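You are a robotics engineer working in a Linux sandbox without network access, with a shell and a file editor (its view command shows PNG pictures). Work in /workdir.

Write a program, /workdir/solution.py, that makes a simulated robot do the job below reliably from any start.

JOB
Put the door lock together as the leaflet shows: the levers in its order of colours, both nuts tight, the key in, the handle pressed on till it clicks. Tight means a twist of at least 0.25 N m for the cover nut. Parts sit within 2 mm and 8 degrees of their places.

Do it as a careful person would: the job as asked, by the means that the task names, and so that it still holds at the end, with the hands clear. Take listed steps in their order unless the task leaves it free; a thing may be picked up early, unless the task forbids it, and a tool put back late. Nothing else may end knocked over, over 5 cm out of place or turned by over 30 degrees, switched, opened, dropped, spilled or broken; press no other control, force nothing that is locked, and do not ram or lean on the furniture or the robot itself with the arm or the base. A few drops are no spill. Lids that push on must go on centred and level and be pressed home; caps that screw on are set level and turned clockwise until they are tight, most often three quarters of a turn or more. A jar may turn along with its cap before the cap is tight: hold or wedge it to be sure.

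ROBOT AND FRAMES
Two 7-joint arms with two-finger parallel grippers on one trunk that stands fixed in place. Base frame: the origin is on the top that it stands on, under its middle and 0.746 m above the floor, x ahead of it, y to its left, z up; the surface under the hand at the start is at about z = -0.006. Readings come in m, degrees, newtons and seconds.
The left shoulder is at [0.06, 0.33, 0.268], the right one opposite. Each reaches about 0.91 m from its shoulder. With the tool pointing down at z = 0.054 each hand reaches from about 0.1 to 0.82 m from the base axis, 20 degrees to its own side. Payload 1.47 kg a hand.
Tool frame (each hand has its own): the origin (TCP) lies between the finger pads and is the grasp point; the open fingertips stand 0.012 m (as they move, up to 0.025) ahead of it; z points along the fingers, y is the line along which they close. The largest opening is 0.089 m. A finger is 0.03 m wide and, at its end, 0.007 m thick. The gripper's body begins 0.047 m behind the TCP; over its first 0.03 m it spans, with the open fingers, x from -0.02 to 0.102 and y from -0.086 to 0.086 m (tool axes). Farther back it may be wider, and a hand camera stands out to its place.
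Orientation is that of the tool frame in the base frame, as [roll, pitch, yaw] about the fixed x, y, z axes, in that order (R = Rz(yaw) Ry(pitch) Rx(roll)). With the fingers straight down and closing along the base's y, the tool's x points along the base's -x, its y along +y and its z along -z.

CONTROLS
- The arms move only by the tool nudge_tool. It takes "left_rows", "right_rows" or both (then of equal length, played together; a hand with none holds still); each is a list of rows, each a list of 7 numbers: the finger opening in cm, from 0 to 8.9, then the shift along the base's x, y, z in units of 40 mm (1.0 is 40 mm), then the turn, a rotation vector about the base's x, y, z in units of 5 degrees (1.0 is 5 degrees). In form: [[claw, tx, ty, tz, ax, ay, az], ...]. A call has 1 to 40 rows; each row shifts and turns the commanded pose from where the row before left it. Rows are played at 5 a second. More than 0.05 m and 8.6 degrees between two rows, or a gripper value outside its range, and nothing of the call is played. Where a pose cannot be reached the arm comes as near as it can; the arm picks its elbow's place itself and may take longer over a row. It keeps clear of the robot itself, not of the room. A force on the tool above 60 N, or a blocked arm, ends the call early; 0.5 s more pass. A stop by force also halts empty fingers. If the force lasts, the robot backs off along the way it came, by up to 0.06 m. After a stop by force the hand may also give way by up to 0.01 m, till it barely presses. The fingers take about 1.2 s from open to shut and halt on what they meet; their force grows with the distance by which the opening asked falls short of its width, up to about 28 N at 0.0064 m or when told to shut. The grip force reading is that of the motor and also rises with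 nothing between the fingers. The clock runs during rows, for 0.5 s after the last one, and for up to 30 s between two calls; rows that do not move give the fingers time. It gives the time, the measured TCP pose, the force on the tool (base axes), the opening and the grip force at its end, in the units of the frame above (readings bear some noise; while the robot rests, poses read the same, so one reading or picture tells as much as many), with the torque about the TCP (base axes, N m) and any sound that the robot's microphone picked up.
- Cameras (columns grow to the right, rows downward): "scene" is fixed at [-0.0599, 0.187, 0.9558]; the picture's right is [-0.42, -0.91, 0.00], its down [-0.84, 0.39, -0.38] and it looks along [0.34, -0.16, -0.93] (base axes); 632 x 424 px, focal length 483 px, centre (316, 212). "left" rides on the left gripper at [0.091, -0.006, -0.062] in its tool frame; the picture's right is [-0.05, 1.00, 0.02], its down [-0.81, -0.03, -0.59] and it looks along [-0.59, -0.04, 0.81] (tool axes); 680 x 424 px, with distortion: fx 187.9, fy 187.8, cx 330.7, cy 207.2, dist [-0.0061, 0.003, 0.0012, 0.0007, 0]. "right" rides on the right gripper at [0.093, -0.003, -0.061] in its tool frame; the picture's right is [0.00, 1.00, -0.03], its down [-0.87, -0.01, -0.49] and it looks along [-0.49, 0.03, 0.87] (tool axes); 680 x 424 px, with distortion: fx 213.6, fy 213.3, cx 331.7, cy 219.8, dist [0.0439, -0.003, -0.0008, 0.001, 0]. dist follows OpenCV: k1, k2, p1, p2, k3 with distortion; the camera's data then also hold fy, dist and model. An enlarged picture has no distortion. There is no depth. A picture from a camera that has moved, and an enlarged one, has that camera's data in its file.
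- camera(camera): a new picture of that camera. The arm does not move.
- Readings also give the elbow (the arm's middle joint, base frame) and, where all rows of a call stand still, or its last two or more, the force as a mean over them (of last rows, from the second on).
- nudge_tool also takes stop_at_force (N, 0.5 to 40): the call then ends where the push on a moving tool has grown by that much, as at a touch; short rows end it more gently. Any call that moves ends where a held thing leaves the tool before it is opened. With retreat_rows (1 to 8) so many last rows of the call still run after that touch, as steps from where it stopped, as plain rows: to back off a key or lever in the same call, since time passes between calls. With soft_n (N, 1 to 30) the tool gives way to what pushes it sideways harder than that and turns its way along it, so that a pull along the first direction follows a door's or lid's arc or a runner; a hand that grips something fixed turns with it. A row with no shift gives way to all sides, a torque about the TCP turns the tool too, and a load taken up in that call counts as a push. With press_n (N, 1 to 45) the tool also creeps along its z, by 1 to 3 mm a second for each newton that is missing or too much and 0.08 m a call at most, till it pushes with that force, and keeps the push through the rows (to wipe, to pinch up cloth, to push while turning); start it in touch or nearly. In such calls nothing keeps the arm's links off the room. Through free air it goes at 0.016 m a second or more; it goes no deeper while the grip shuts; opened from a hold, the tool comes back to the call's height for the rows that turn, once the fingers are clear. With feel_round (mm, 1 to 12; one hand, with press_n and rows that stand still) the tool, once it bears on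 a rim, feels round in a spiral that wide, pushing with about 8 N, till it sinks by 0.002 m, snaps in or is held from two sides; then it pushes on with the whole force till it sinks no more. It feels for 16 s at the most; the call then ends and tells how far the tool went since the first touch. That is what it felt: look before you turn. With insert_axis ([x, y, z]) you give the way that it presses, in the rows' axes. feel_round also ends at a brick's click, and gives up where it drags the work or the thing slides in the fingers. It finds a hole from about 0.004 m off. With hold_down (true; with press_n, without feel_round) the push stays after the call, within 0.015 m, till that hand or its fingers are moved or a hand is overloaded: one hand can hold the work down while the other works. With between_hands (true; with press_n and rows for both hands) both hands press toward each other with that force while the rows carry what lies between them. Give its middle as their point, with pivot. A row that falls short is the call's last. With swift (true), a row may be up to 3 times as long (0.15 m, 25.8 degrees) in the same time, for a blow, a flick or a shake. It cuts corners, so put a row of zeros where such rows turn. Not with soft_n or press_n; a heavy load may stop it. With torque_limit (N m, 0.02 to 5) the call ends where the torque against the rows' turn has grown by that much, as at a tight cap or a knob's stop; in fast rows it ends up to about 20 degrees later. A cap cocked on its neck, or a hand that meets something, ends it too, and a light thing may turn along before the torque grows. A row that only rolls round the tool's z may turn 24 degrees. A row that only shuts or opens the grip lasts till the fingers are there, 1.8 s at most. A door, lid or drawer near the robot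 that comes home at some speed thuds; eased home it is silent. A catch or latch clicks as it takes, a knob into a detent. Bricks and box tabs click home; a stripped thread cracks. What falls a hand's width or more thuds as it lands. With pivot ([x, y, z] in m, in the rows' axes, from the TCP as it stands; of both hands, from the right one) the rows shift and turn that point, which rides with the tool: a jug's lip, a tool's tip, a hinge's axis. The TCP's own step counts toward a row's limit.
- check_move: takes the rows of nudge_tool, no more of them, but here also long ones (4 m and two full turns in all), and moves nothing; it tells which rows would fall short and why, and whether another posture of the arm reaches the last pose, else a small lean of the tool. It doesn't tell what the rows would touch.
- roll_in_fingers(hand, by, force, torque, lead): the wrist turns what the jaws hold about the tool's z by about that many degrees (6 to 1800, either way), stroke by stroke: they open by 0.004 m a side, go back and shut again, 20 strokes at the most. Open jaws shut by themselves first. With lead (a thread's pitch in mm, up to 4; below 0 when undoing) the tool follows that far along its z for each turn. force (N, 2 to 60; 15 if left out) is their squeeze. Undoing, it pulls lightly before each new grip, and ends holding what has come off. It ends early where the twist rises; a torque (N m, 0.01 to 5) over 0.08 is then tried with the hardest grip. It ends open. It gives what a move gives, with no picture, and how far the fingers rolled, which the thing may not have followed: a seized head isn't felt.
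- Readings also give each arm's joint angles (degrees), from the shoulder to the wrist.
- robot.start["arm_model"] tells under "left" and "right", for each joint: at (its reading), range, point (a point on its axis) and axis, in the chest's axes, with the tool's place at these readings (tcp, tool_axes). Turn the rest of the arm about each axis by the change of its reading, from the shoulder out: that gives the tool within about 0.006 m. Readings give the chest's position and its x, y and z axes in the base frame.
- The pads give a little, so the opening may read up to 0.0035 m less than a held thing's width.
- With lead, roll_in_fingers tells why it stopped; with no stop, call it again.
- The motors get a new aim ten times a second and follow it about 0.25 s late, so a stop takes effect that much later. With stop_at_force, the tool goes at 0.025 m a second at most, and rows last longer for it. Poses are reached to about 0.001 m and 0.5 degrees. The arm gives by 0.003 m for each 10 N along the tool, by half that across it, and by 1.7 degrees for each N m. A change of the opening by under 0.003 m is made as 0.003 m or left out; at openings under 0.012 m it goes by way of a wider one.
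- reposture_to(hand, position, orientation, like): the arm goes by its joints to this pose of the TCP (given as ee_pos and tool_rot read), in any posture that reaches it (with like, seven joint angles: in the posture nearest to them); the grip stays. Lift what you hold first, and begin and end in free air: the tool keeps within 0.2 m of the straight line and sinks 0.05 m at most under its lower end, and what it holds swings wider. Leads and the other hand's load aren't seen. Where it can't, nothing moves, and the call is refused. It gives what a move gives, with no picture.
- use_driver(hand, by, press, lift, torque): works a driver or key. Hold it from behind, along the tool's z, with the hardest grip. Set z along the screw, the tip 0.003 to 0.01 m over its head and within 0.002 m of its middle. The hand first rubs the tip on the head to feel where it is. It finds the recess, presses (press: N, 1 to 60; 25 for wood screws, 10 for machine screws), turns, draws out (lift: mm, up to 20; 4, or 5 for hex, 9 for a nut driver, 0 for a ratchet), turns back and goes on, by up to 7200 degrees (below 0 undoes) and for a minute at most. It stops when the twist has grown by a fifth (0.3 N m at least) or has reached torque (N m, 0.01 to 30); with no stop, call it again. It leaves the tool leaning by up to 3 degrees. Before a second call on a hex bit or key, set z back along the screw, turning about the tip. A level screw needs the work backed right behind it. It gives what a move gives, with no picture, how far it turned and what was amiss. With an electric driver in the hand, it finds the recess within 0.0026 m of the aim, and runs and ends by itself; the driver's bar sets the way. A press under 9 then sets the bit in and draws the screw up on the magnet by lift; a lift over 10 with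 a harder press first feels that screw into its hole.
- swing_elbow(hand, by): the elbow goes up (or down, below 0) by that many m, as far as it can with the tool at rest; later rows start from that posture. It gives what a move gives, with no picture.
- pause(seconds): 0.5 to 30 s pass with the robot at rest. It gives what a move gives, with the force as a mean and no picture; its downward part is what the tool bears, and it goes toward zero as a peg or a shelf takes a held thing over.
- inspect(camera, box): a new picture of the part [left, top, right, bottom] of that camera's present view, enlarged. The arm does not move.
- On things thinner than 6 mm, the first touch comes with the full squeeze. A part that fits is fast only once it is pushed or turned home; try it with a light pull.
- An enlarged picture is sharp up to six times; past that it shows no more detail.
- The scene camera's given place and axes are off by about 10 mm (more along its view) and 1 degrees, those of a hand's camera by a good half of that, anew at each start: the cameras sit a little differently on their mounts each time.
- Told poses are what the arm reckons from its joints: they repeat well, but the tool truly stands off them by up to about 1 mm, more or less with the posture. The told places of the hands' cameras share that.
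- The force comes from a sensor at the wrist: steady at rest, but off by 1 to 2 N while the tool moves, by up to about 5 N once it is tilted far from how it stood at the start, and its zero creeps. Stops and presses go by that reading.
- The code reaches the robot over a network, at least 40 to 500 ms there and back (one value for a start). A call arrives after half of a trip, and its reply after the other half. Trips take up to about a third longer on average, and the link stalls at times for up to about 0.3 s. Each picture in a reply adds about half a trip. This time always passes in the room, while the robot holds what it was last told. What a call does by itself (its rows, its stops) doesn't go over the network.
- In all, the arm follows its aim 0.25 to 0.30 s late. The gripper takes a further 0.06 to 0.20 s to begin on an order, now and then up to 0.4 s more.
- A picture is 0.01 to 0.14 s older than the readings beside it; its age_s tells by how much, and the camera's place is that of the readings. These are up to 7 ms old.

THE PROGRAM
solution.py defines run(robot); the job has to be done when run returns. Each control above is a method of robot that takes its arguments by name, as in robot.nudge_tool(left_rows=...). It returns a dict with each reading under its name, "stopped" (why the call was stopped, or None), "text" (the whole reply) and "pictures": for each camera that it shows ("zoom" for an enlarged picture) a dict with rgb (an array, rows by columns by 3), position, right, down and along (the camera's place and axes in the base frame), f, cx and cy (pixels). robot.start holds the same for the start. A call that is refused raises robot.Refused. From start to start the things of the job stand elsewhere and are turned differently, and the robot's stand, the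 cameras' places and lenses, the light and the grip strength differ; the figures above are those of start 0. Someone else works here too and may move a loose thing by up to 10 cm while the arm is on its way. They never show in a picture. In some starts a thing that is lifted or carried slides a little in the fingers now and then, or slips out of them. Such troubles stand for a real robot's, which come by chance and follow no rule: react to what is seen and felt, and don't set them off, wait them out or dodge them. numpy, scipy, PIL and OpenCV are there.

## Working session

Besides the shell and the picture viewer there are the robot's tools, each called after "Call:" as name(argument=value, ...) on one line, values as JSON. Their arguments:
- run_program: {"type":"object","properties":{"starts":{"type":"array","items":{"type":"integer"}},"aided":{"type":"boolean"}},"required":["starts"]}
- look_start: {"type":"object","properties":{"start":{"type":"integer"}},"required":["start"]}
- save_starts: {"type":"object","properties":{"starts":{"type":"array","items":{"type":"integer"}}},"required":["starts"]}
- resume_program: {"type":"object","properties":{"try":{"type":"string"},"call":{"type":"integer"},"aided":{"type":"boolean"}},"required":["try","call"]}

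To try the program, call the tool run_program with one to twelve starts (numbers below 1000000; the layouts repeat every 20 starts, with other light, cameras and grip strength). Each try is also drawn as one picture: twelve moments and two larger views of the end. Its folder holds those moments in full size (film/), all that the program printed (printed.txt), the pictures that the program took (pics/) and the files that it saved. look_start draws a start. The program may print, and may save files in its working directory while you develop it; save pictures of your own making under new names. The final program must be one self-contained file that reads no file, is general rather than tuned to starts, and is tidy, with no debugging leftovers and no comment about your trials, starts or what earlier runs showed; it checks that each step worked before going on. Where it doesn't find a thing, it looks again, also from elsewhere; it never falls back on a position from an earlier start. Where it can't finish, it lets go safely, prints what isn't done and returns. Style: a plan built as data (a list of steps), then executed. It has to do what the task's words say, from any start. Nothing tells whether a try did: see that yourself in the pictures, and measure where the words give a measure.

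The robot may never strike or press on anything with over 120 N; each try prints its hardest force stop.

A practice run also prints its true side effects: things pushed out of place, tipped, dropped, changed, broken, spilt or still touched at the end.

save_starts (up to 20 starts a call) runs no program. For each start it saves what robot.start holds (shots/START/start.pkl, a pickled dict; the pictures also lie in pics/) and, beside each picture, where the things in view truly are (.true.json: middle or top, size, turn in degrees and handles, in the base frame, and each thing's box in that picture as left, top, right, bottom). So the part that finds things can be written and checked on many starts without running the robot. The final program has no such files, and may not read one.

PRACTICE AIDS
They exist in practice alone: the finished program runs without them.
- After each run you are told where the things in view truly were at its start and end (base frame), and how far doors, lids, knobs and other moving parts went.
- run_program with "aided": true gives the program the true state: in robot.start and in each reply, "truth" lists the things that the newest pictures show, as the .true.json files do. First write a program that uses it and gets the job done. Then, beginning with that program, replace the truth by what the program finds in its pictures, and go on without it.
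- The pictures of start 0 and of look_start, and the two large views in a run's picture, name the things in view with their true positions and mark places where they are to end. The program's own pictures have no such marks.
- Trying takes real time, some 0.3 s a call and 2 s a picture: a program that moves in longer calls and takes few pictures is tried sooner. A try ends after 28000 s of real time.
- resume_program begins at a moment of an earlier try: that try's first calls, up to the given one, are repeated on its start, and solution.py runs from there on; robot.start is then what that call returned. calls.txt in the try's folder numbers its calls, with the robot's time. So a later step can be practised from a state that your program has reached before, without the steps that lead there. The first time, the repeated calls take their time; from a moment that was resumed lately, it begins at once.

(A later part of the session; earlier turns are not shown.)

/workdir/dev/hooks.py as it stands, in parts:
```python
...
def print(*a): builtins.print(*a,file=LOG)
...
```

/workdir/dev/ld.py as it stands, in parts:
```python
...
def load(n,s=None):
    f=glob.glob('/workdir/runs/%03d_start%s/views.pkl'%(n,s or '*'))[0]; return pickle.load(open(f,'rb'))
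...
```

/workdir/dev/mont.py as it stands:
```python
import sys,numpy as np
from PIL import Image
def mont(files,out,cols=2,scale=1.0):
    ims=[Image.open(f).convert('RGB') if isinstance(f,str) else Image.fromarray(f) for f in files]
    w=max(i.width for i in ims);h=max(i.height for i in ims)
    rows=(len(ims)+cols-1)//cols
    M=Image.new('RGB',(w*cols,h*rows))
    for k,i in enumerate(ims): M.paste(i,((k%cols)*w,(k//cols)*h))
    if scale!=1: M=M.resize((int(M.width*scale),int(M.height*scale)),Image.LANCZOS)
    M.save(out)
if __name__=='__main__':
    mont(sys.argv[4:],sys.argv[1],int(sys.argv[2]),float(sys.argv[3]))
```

```bash
cd /workdir && cat src/50*.py src/55*.py
```

```text
# ---------------------------------------------------------------- room for the arms

CLUTTER = 85.0
HOVER = 100.0
UNSEEN_LEAFLET = pose(430, 0, 0, -90) @ LEAFLET_SLOPE, (-900, 0, -300), (900, 330, 0)


def box_distance(points, low, high):
    """Distance from an upright box, negative inside it."""
    beyond = np.maximum(np.subtract(low, points), np.subtract(points, high))
    return norm(np.maximum(beyond, 0)) + np.minimum(beyond.max(-1), 0)


def sphere_gap(centres, radii, others, other_radii):
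    """The least gap between two sets of spheres."""
    squares = ((centres ** 2).sum(-1)[..., None] + (others ** 2).sum(-1)[..., None, :]
               - 2 * centres @ np.swapaxes(others, -1, -2))
    return (np.sqrt(np.maximum(squares, 0)) - radii[:, None] - other_radii).min((-1, -2))


def joint_path(*stations):
    return np.vstack([np.linspace(a, b, int(np.abs(b - a).max() / 5) + 3) for a, b in itertools.pairwise(stations)])


@dataclass
class Room:
    """What the arms keep clear of. Walls are taken to stand just beyond what has been seen of the table."""
    table: float = -5.0
    right: float = -440.0
    back: float = 660.0
    blocks: dict = field(default_factory=lambda: {"leaflet": UNSEEN_LEAFLET})

    def distance(self, points):
        pole = norm(points[..., :2] - (-40, 0)) - np.where(points[..., 2] < 110, 65, 45)
        gaps = [points[..., 1] - self.right, self.back - points[..., 0], pole]
        return np.min(gaps + [box_distance(apply(inv(T), points), *ends) for T, *ends in self.blocks.values()], axis=0)

    def clearance(self, hand, q, load=None):
        """How near an arm comes to the room or the robot. A load, as points on the tool, also clears the clutter."""
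        centres, radii, links = arm_spheres(hand, q)
        arm, near, far = (links > 0) & (links < 7), links < 2, links > 4
        column = centres[..., links == 0, :] * (1, -1, 1)
        gaps = [(self.distance(centres) - radii)[..., (links > 0) & (links < 8)].min(-1),
                (centres[..., arm, 2] - radii[arm]).min(-1) - self.table - CLUTTER,
                sphere_gap(centres[..., far, :], radii[far], centres[..., near, :], radii[near]),
                sphere_gap(centres, radii, column, radii[links == 0])]
        if load is not None:
            tool = link_poses(hand, q)[-1]
            points = load @ np.swapaxes(tool[..., :3, :3], -1, -2) + tool[..., None, :3, 3]
            gaps += [self.distance(points).min(-1), 4 * (points[..., 2].min(-1) - self.table - CLUTTER),
                     sphere_gap(points, np.zeros(len(load)), centres[..., near, :], radii[near])]
        return np.min(gaps, axis=0)

    def strain(self, hand, q):
        """How awkward each posture is; infinite where it would touch something."""
        gap = self.clearance(hand, q)
        spare = np.c_[np.minimum(q - JOINT_LOW, JOINT_HIGH - q), q[:, 3] - 23]
        cost = (q[:, 2] ** 2 + q[:, 4] ** 2) / 80 ** 2 + 5 * np.exp(-spare / 12).sum(1) + 8 * np.exp(-gap / 20)
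        return np.where(gap > 5, cost, np.inf)

    def best_posture(self, hand, high, low=None):
        """The strain and joint angles at tool pose `high`, from which the tool can go straight on to `low`."""
        q = postures(hand, high)
        below = q if low is None else postures(hand, low)
        if not len(q) or not len(below):
            return np.inf, None
        jump = np.abs(q[:, None] - below)[..., [0, 2, 4, 6]].max(-1)
        cost = (self.strain(hand, q) + (self.strain(hand, below) + (jump / 25) ** 4).min(1)) / 2
        return cost.min(), q[cost.argmin()]


RESTS = np.array([(q1, q2, q3, q4, 0, 180 - q2 - q4, 0) for q1 in range(-60, 81, 20) for q2 in range(-40, 21, 15)
                  for q3 in (-30, 0, 30) for q4 in (70 - q2, 90 - q2, 105 - q2)], float)


def route(room, hand, start, goal, load, other=None):
    """Postures that lead from start to goal, each reached by turning all joints evenly, or None."""
    def gaps(q):
        gap = room.clearance(hand, q, load)
        return gap if other is None else np.minimum(gap, sphere_gap(*arm_spheres(hand, q)[:2], *other) - 15)

    def free(a, b):
        gap = gaps(joint_path(a, b))
        gone = np.arange(len(gap)) - 2
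        return np.all(gap >= np.minimum(15, np.minimum(gap[0] + gone, gap[-1] + gone[::-1])))

    if other is not None and sphere_gap(*arm_spheres(hand, goal)[:2], *other) < 20:
        return None
    if free(start, goal):
        return [goal]
    lifts = np.array([(0, -up, 0, -out, 0, up + out, 0) for up, out in ((6, 0), (3, 10), (15, 0), (10, 20), (25, -10))])
    between = np.linspace(start, goal, 5)
    vias = np.vstack([(between[:, None] + lifts).reshape(-1, 7)]
                     + [RESTS + np.r_[np.zeros(6), q[6]] for q in between[::2]]
                     + [np.r_[start[:6], goal[6]], np.r_[goal[:6], start[6]]])
    vias = vias[gaps(vias) > 15]
    vias = vias[np.argsort(norm(vias - start) + norm(vias - goal))][:120]
    outward, inward = [], []
    for via in vias:
        out, back = free(start, via), free(via, goal)
        if out and back:
            return [via, goal]
        outward += [via] * int(out)
        inward += [via] * int(back)
    return next(([a, b, goal] for a in outward[:12] for b in inward[:12] if free(a, b)), None)
# ---------------------------------------------------------------- driving an arm

WIDE_OPEN = 89.0
BARE_HAND = np.array([(x, y, 25.0) for x in (-16, 16) for y in (-45, 45)] + [(102, 0, -47)])


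class Setback(Exception):
    """Something went wrong that a fresh attempt may mend."""


def camera_pose(picture):
    T = pose(*1000 * np.asarray(picture["position"]))
    T[:3, :3] = Rotation.from_matrix(np.c_[picture["right"], picture["down"], picture["along"]]).as_matrix()
    return T


class Arm:
    """One arm with its gripper and its camera."""

    def __init__(self, robot, hand, readings, room):
        self.robot, self.hand, self.readings, self.room = robot, hand, readings, room
        self.other = None
        self.aim, self.opening, self.load = self.tool, WIDE_OPEN, BARE_HAND
        self.lens = robot.camera(camera=hand)["pictures"][hand]
        self.told_mount = self.mount = inv(self.tool) @ camera_pose(self.lens)

    def reading(self, name):
        return np.array(self.readings[f"{self.hand}_{name}"], float)

    @property
    def tool(self):
        T = pose(*1000 * self.reading("ee_pos"))
        T[:3, :3] = Rotation.from_euler("xyz", self.reading("tool_rot"), degrees=True).as_matrix()
        return T

    @property
    def joints(self):
        return self.reading("joint angles") * JOINT_SIGN[self.hand]

    @property
    def gap(self):
        return 1000 * float(self.reading("finger_gap"))

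    def call(self, control, **arguments):
        try:
            reply = getattr(self.robot, control)(**arguments)
        except self.robot.Refused as refusal:
            raise Setback(f"the robot refused {control}: {refusal}") from refusal
        self.readings.update(reply)
        return reply

    def move(self, *targets, step=25.0, turn=8.0, **options):
        """Goes straight through the tool poses, by at most `step` and `turn` a row."""
        rows = []
        for a, b in itertools.pairwise((self.aim, *targets)):
            shift, swing = b[:3, 3] - a[:3, 3], turn_of(b @ inv(a))
            n = int(max(norm(shift) / step, norm(swing) / turn)) + 1
            rows += [[self.opening / 10, *(shift / 40 / n).tolist(), *(swing / 5 / n).tolist()]] * n
        for first in range(0, len(rows), 40):
            reply = self.call("nudge_tool", **{f"{self.hand}_rows": rows[first:first + 40]}, **options)
            if reply["stopped"]:
                break
        arrived = not reply["stopped"] and "press_n" not in options and norm((self.tool - targets[-1])[:3, 3]) < 3
        self.aim = targets[-1] if arrived else self.tool
        if not arrived and not options:
            raise Setback(f"the {self.hand} hand did not get there: {reply['stopped'] or 'out of reach'}")
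        return reply

    def grip(self, opening):
        if opening != self.opening:
            self.opening = float(opening)
            self.call("nudge_tool", **{f"{self.hand}_rows": [[self.opening / 10] + [0.0] * 6]})

    def follow(self, stations):
        for q in stations:
            T = link_poses(self.hand, q)[-1]
            reply = self.call("reposture_to", hand=self.hand, position=(T[:3, 3] / 1000).tolist(),
                              orientation=Rotation.from_matrix(T[:3, :3]).as_euler("xyz", degrees=True).tolist(),
                              like=(q * JOINT_SIGN[self.hand]).tolist())
            self.aim = self.tool if reply["stopped"] else T
            if reply["stopped"]:
                raise Setback(f"the {self.hand} arm was stopped: {reply['stopped']}")

    def route_to(self, goal):
        other = arm_spheres(self.other.hand, self.other.joints)[:2]
        return route(self.room, self.hand, self.joints, goal, self.load, other)

    def make_way(self, path):
        """Moves out of the way of the other arm's postures."""
        centres, radii, _ = arm_spheres(self.other.hand, path[np.linspace(0, len(path) - 1, 8).astype(int)])
        rests = np.vstack([self.joints, RESTS + np.r_[np.zeros(6), np.clip(self.joints[6], -90, 90)]])
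        mine = arm_spheres(self.hand, rests)[:2]
        gap = np.min([sphere_gap(*mine, c, radii) for c in centres], axis=0)
        if gap[0] > 90:
            return
        room = self.room.clearance(self.hand, rests, self.load)
        merit = np.minimum(gap, 200) + 3 * np.minimum(room, 40) - 0.3 * norm(rests - self.joints)
        routes = (self.route_to(rests[k]) for k in np.argsort(-merit)[:12] if room[k] > 15)
        self.follow(next(filter(None, routes), ()))

    def travel(self, goal):
        """Goes to a posture through free air."""
        stations = route(self.room, self.hand, self.joints, goal, self.load)
        if stations:
            self.other.make_way(joint_path(self.joints, *stations))
            stations = self.route_to(goal)
        if not stations:
            raise Setback(f"the {self.hand} arm finds no free way")
        self.follow(stations)

    def look(self, points, margin=1.1):
        """An enlarged picture that holds as many of the points as the camera sees."""
        lens = self.lens
        ahead = apply(inv(self.tool @ self.mount), points)
        ahead = np.clip(ahead / np.maximum(ahead[:, 2:], 1), -2, 2)
        matrix = np.array([[lens["f"], 0, lens["cx"]], [0, lens.get("fy", lens["f"]), lens["cy"]], [0, 0, 1]])
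        uv = cv2.projectPoints(ahead, np.zeros(3), np.zeros(3), matrix, np.array(lens.get("dist", [0] * 5), float))[0]
        size = np.array(lens["rgb"].shape[1::-1])
        low, high = np.clip([uv.min((0, 1)), uv.max((0, 1))], 0, size)
        half = size * np.clip(margin * ((high - low) / size).max(), 1 / 6, 0.9) / 2
        middle = np.clip((low + high) / 2, half, size - half)
        frame = np.rint(np.r_[middle - half, middle + half]).astype(int).tolist()
        picture = self.call("inspect", camera=self.hand, box=frame)["pictures"]["zoom"]
        tool = camera_pose(picture) @ inv(self.told_mount)
        return View(picture["rgb"], tool @ self.mount, picture["f"], np.array([picture["cx"], picture["cy"]]) - 0.5,
                    draw_fingers(self.gap).weighted(0).moved(tool), tool)

    def calibrate(self):
        """Finds how the camera truly sits on the hand from pictures of the fingers; tells whether that worked."""
        fingers = draw_fingers(self.gap)
        points = fingers.edges[:, :3]
        views = [replace(self.look(apply(self.tool, points[side * points[:, 1] > 0]), 1.4), screens=Shape())
                 for side in (-1, 1)]
        tool, slack = views[-1].tool, (4, 4, 4, 0.6, 0.6, 0.6)
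        starts = (tool @ pose(*shift) for shift in itertools.product((-9, -3, 3, 9), repeat=3))
        best = max((fit(fingers, start, views, slack, 8) for start in starts), key=lambda f: f.score)
        best = fit(fingers, best.pose, views, slack, 1)
        if best.score > 0.55:
            self.mount = inv(best.pose) @ tool @ self.mount
        return best.score > 0.55
```

```bash
cd /workdir && cat dev/hooks.py dev/ld.py dev/survey_data.py dev/t4.py build.sh; ls dev runs pics | head -120
```

```text
"""dev only: logs calls and stores views"""
import pickle,time,numpy as np,cv2
import lock as K
np.set_printoptions(precision=2,suppress=True,linewidth=200)
import builtins
LOG=open('log.txt','a',buffering=1)
def print(*a): builtins.print(*a,file=LOG)
VIEWS=[];STATE={'tag':'','verbose':True}
def pack(v,**k):
    return dict(jpg=cv2.imencode('.jpg',v.rgb[...,::-1],[cv2.IMWRITE_JPEG_QUALITY,97,cv2.IMWRITE_JPEG_SAMPLING_FACTOR,cv2.IMWRITE_JPEG_SAMPLING_FACTOR_444])[1],camera=v.camera,focal=v.focal,centre=v.centre,tool=v.tool,**k)
_look=K.Arm.look
def look(self,*a,**k):
    v=_look(self,*a,**k); v.n=len(VIEWS)
    VIEWS.append(pack(v,hand=self.hand,gap=self.gap,tag=STATE['tag'],q={h:np.array(self.readings[h+'_joint angles'])*K.JOINT_SIGN[h] for h in K.HANDS},truth=self.readings.get('truth')))
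    return v
K.Arm.look=look
_call=K.Arm.call
N=[0]
def call(self,control,**a):
    N[0]+=1
    r=_call(self,control,**a)
    if control in('inspect','camera'): return r
    ex=[l for l in r['text'].split('\n') if l.strip() and not l.startswith(('left_','right_','chest','time_s')) and 'allow' not in l]
    o={k:v for k,v in a.items() if not k.endswith('rows') and k not in('hand','position','orientation','like')}
    if STATE['verbose'] or r['stopped']:
        print('   #%d t%.0f %s %s'%(N[0],self.readings['time_s'],self.hand[0],control[:5]),self.tool[:3,3],'g%.1f'%self.gap,'F',self.reading('ft_force'),*( [self.joints.round(),'cl%.0f'%self.room.clearance(self.hand,self.joints)] if control=='reposture_to' else []),o or '',' '.join(ex)[:400])
    return r
K.Arm.call=call
def save(**k): pickle.dump(dict(views=VIEWS,**k),open('views.pkl','wb'))
from lock import *
import pickle,glob,time
from mont import mont
np.set_printoptions(precision=2,suppress=True,linewidth=170)
def unpack(d):
    v=View(np.ascontiguousarray(cv2.imdecode(d['jpg'],1)[...,::-1]),d['camera'],d['focal'],d['centre'],draw_fingers(d['gap']).weighted(0).moved(d['tool']),d['tool']);v.d=d;return v
def load(n,s=None):
    f=glob.glob('/workdir/runs/%03d_start%s/views.pkl'%(n,s or '*'))[0]; return pickle.load(open(f,'rb'))
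def draw(shape,T,v,k=1,gam=1,im=None):
    if im is None: im=cv2.resize((255*(v.rgb/255.)**gam).astype(np.uint8),None,fx=k,fy=k,interpolation=cv2.INTER_CUBIC)
    P=Probes(*probe(shape,T,v,1))
    if len(P.points):
        b=P.nearest(np.zeros(len(P.points)),1.6*(.1+.5*P.pixel))[1]
        for u,x in zip(v.project(apply(T,P.points)),b): cv2.circle(im,tuple(np.rint(((u+.5)*k-.5)*8).astype(int)),6,(0,255,0) if x>.5 else (255,0,0),-1,cv2.LINE_AA,3)
    return im
from tr import truth
def survey(s):
    f=sorted(glob.glob('/workdir/runs/00[679]_start%d/views.pkl'%s))[-1];D=pickle.load(open(f,'rb'))
    V=[unpack(d) for d in D['views']];T=truth(s%20)
    for d in D['views']:
        for t in d['truth'] or []:
            if not any(o['name']==t['name'] for o in T): T.append(t)
    TT={}
    for d in D['views'][::-1]+[D]:
        for t in d['truth'] or []:
            n=t['name']
            if n in TT and n=='cover nut' and norm(np.subtract(TT[n]['centre'],t['centre']))>.01: n+=' 2'
            TT.setdefault(n,t)
    return V,TT
def rectv(v,F,xr,yr,k=3,gam=.7):
    xs=np.arange(xr[0],xr[1],1/k);ys=np.arange(yr[1],yr[0],-1/k)
    P=np.stack([*np.meshgrid(xs,ys),np.zeros((len(ys),len(xs)))],-1)
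    return np.uint8(255*(cv2.remap(v.rgb,v.project(apply(F,P)).astype(np.float32),None,cv2.INTER_CUBIC)/255)**gam)
def tpose(t,z=None): return pose(t['centre'][0]*1000,t['centre'][1]*1000,t['foot_top_z'][0]*1000 if z is None else z,t['yaw'])
import sys; sys.path.insert(0,'/workdir/dev')
from lock import *
import hooks
def run(robot):
    readings=dict(robot.start); room=Room()
    arms=[Arm(robot,h,readings,room) for h in HANDS]
    arms[0].other,arms[1].other=arms[1],arms[0]
    c,r,_=arm_spheres('right',arms[1].joints); room.right=min(room.right,(c[:,1]-r).min())
    def vantage(cams):
        o=[(*room.best_posture(a.hand,C@inv(a.mount)),a) for C in cams for a in arms[:1]]
        cost,q,a=min((x for x in o if np.isfinite(x[0])),key=lambda x:x[0]+norm(x[1]-x[2].joints)/300)
        a.travel(q); return a
    hooks.STATE['verbose']=False
    try:
        done=set()
        for y,yaw in ((250,180),(20,0),(-190,0),(-380,0)):
            a=vantage([pose(330,y,400,yaw+d)@DOWN@pose(yaw=180) for d in (0,)])
            if a not in done:
                hooks.STATE['tag']='cal'; ok=a.calibrate(); C=inv(a.told_mount)@a.mount; print('cal',a.hand,ok,C[:3,3],turn_of(C)); done.add(a)
            hooks.STATE['tag']='survey'
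            for x0,x1 in ((-340,20),(-20,340)):
                for y0,y1 in ((-290,-40),(-70,180)):
                    a.look(apply(a.tool@a.mount,[(*p,400) for p in rectangle(x0,x1,y0,y1)]),1.0)
        hooks.STATE['tag']='leaflet'
        for y in (-260,60):
            a=vantage([pose(330,y,380,-90)@rotation(0,55)@DOWN@pose(yaw=d) for d in (0,180,150,210,30,-30)])
            for x0,x1 in ((-340,20),(-20,340)): a.look(apply(a.tool@a.mount,[(*p,400) for p in rectangle(x0,x1,-200,200)]),1.0)
        hooks.STATE['tag']='cal'; a=arms[1]; ok=a.calibrate(); C=inv(a.told_mount)@a.mount; print('cal',a.hand,ok,C[:3,3],turn_of(C))
    finally: hooks.save(truth=robot.start.get('truth'),mounts={a.hand:(a.told_mount,a.mount) for a in arms})
from ld import *
import sys
P={'lock case':(draw_case(),0,360,(0,0),1),'lever':(draw_lever(),15,360,(22.8,0),4),'latch bolt':(draw_latch(),0,360,(-44,0),1),'dead bolt':(draw_dead_bolt(),0,360,(-19.5,0),1),'brass follower':(draw_follower(),0,360,(0,8),1),'nylon spacer':(draw_spacer(),0,0,(0,0),1),'handle rose':(draw_rose(),0,0,(0,0),1),'cover nut':(draw_nut(),0,0,(0,0),2),'lock cover':(draw_cover(),15.5,360,(0,0),1),'door key':(draw_stand(),0,360,(-14.75,-18.35),1)}
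for s in map(int,sys.argv[1:]):
    V,T=survey(s);V=[v for v in V if v.d['tag']=='survey'];t0=time.time()
    z=T['lock case']['foot_top_z'][0]*1000;k=T['lock case']['size'][0]/.145
    C=Chart(V,(10,-780),(760,560),2.5)
    f=max((C.candidates(draw_case(),-5,360,5,6,.03)),key=lambda f:f.score);o=['z%.1f s%.3f %.2f'%(f.pose[2,3]-z,f.size-k,f.score)]
    S=draw_leaflet();R=C.candidates(Shape(S.edges[S.edges[:,2]<95]),z,360,5);o+=['leaf %s %.0f %.2f/%.2f'%(R[0].pose[:2,3].round(),yaw_of(R[0].pose),R[0].score,max(r.score for r in R if norm((r.pose-R[0].pose)[:3,3])>9))]
    C=Chart(V,(10,-780),(640,520))
    for n,(S,h,per,c,cnt) in P.items():
        S=S.scaled(k);R=[]
        for f in C.candidates(S,z+h*k,per,4+2*cnt):
            ok=any(n in m and norm(apply(f.pose,(*c,0))[:2]-np.array(t['centre'][:2])*1000)<6 and (per==0 or abs(wrap(yaw_of(f.pose)-t['yaw']))<17) for m,t in T.items())
            R.append((ok,f.score,f.pose[2,3]-z))
        tr=[r for r in R if r[0]]
        o.append('%s %s%.0f/%.0f'%(n.split()[-1][:2],'' if len(tr)>=cnt else 'MISS',100*min([r[1] for r in tr]+[1]),100*max([r[1] for r in R if not r[0]])))
    print(s,'%.0fs'%(time.time()-t0),' '.join(o),flush=True)
#!/bin/bash
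# concatenates src/*.py into dev/lock.py; with "final" also into solution.py
cd /workdir
python3 - <<'P'
import glob
open('dev/lock.py','w').write('\n\n'.join(open(f).read() for f in sorted(glob.glob('src/*.py'))))
P
[ "$1" = final ] && cp dev/lock.py solution.py
true
dev:
__pycache__
a.png
b.png
ba.py
hooks.py
kin0.py
ld.py
leaf.pkl
lib0.py
lock.py
m0.png
m1.py
m1.txt
m11.npy
m12.png
m18.png
m2.py
m3.py
m4.py
m6.png
meas.py
mfit.py
mont.py
o1.txt
o2.txt
ortho0.py
sph.py
survey_data.py
t1.py
t2.py
t3.py
t4.py
t5.py
tr.py
x11.npy

pics:

runs:
002_start0
003_start0
004_start11
005_start11
006_start20
006_start25
007_start21
007_start22
007_start23
007_start24
007_start26
007_start27
007_start28
007_start29
007_start30
008_start30
009_start24
009_start30
009_start31
009_start32
009_start33
009_start34
009_start35
009_start36
009_start37
009_start38
009_start39
```

View /workdir/start0/pics/000_scene.png

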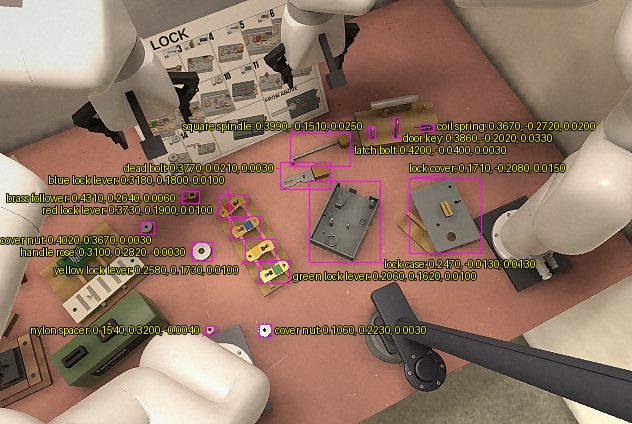

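```bash
cd /workdir/dev && export OMP_NUM_THREADS=1 && cat meas.py mont.py tr.py && python3 - <<'E'
from ld import *
import pickle
for n in (4,5):
    L=pickle.load(open(glob.glob('/workdir/runs/%03d_start11/log.pkl'%n)[0],'rb'))
    print(n,type(L),len(L))
E
ls ../runs/004_start11/pics | head -50; ls ../runs/003_start0/pics ../runs/002_start0/pics
```

```text
from ba import *
from tr import truth
from mont import mont
X=np.load('x11.npy')
for p in L: p['T']=camT(p)@twist(X)
TR={t['name']:t for t in truth(11)}
def frame(n): t=TR[n]; return pose(t['centre'][0]*1000,t['centre'][1]*1000,0,t['yaw'])
def proj(p,P):
    c=apply(inv(p['T']),P); return c[...,:2]/c[...,2:]*p['f']+[p['cx']-.5,p['cy']-.5]
def rect(i,F,xr,yr,z,k=8,grid=10,gain=1.0):
    p=L[i]
    xs=np.arange(xr[0],xr[1],1/k);ys=np.arange(yr[1],yr[0],-1/k)
    P=np.stack([*np.meshgrid(xs,ys),np.full((len(ys),len(xs)),z)],-1)
    im=cv2.remap(p['rgb'],proj(p,apply(F,P)).astype(np.float32),None,cv2.INTER_CUBIC)
    im=np.clip(im*gain,0,255).astype(np.uint8);o=im.copy()
    for x in range(int(np.ceil(xr[0]/grid))*grid,xr[1],grid):
        cv2.line(o,(int((x-xr[0])*k),0),(int((x-xr[0])*k),9999),(0,255,255),1)
    for y in range(int(np.ceil(yr[0]/grid))*grid,yr[1],grid):
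        cv2.line(o,(0,int((yr[1]-y)*k)),(9999,int((yr[1]-y)*k)),(0,255,255),1)
    im=cv2.addWeighted(im,.7,o,.3,0)
    for x in range(int(np.ceil(xr[0]/grid))*grid,xr[1],grid): cv2.putText(im,str(x),(int((x-xr[0])*k)+2,12),0,.4,(0,0,255),1)
    for y in range(int(np.ceil(yr[0]/grid))*grid,yr[1],grid): cv2.putText(im,str(y),(0,int((yr[1]-y)*k)-2),0,.4,(0,0,255),1)
    return im
def tri(F,*obs):
    A=np.zeros((3,3));b=np.zeros(3)
    for i,u,v in obs:
        p=L[i];d=p['T'][:3,:3]@unit(np.array([(u+.5-p['cx'])/p['f'],(v+.5-p['cy'])/p['f'],1]));M=np.eye(3)-np.outer(d,d);A+=M;b+=M@p['T'][:3,3]
    return apply(inv(F),np.linalg.solve(A,b))
import sys,numpy as np
from PIL import Image
def mont(files,out,cols=2,scale=1.0):
    ims=[Image.open(f).convert('RGB') if isinstance(f,str) else Image.fromarray(f) for f in files]
    w=max(i.width for i in ims);h=max(i.height for i in ims)
    rows=(len(ims)+cols-1)//cols
    M=Image.new('RGB',(w*cols,h*rows))
    for k,i in enumerate(ims): M.paste(i,((k%cols)*w,(k//cols)*h))
    if scale!=1: M=M.resize((int(M.width*scale),int(M.height*scale)),Image.LANCZOS)
    M.save(out)
if __name__=='__main__':
    mont(sys.argv[4:],sys.argv[1],int(sys.argv[2]),float(sys.argv[3]))
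import json,pickle
def truth(i):
    out=[]
    for c in ('scene','left','right'):
        for t in json.load(open(f'/workdir/shots/{i}/pics/000_{c}.true.json'))['things']:
            if not any(o['name']==t['name'] and o['centre']==t['centre'] for o in out): out.append(t)
    return out
4 <class 'list'> 76
5 <class 'list'> 43
000_left.json
000_left.png
000_right.json
000_right.png
000_scene.json
000_scene.png
004_zoom.json
004_zoom.png
005_zoom.json
005_zoom.png
007_zoom.json
007_zoom.png
010_zoom.json
010_zoom.png
012_zoom.json
012_zoom.png
015_zoom.json
015_zoom.png
016_zoom.json
016_zoom.png
017_zoom.json
017_zoom.png
020_zoom.json
020_zoom.png
022_zoom.json
022_zoom.png
025_zoom.json
025_zoom.png
027_zoom.json
027_zoom.png
030_zoom.json
030_zoom.png
032_zoom.json
032_zoom.png
034_zoom.json
034_zoom.png
037_zoom.json
037_zoom.png
040_zoom.json
040_zoom.png
042_zoom.json
042_zoom.png
045_zoom.json
045_zoom.png
046_zoom.json
046_zoom.png
047_zoom.json
047_zoom.png
050_zoom.json
050_zoom.png
../runs/002_start0/pics:
000_left.json
000_left.png
000_right.json
000_right.png
000_scene.json
000_scene.png
001_zoom.json
001_zoom.png
003_scene.json
003_scene.png
004_zoom.json
004_zoom.png
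005_zoom.json
005_zoom.png
006_zoom.json
006_zoom.png
007_zoom.json
007_zoom.png
008_zoom.json
008_zoom.png
009_zoom.json
009_zoom.png
010_zoom.json
010_zoom.png
011_zoom.json
011_zoom.png
012_zoom.json
012_zoom.png

../runs/003_start0/pics:
000_left.json
000_left.png
000_right.json
000_right.png
000_scene.json
000_scene.png
003_right.json
003_right.png
007_right.json
007_right.png
008_zoom.json
008_zoom.png
009_zoom.json
009_zoom.png
010_zoom.json
010_zoom.png
011_zoom.json
011_zoom.png
012_zoom.json
012_zoom.png
013_zoom.json
013_zoom.png
014_zoom.json
014_zoom.png
015_zoom.json
015_zoom.png
016_zoom.json
016_zoom.png
019_right.json
019_right.png
```

```bash
cd /workdir/dev && export OMP_NUM_THREADS=1 && python3 - <<'E'
from meas import *
print(len(L))
ims=[]
for i,p in enumerate(L):
    im=cv2.resize(p['rgb'],(170,106),interpolation=cv2.INTER_AREA).copy(); cv2.putText(im,str(i),(2,12),0,.45,(255,255,0),1); ims.append(im)
mont(ims,'a.png',11)
E
```

```text
119
```

View /workdir/dev/a.png

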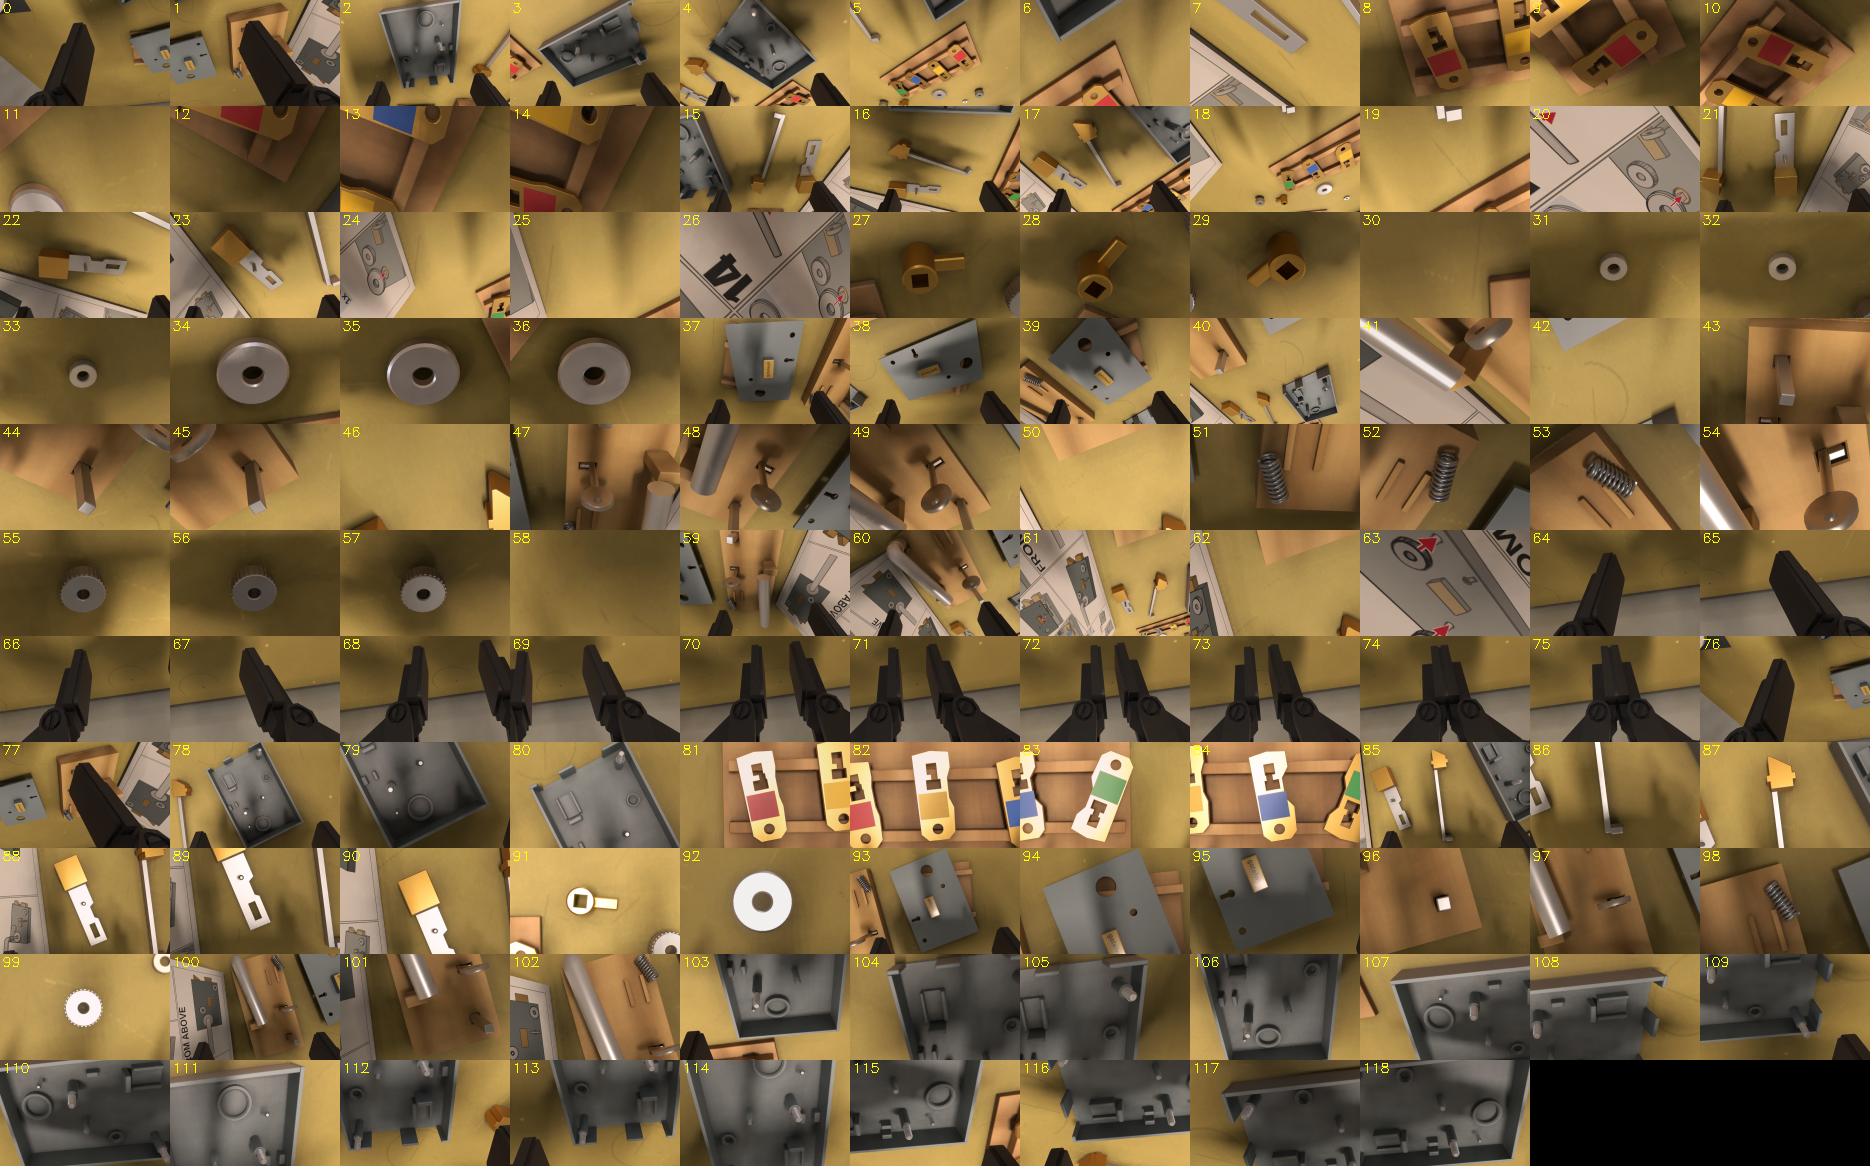

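```bash
cd /workdir/dev && export OMP_NUM_THREADS=1 && python3 - <<'E'
from meas import *
mont([L[i]['rgb'] for i in (2,59,60,61,100,104)],'a.png',2)
E
```

```text
(no output)
```

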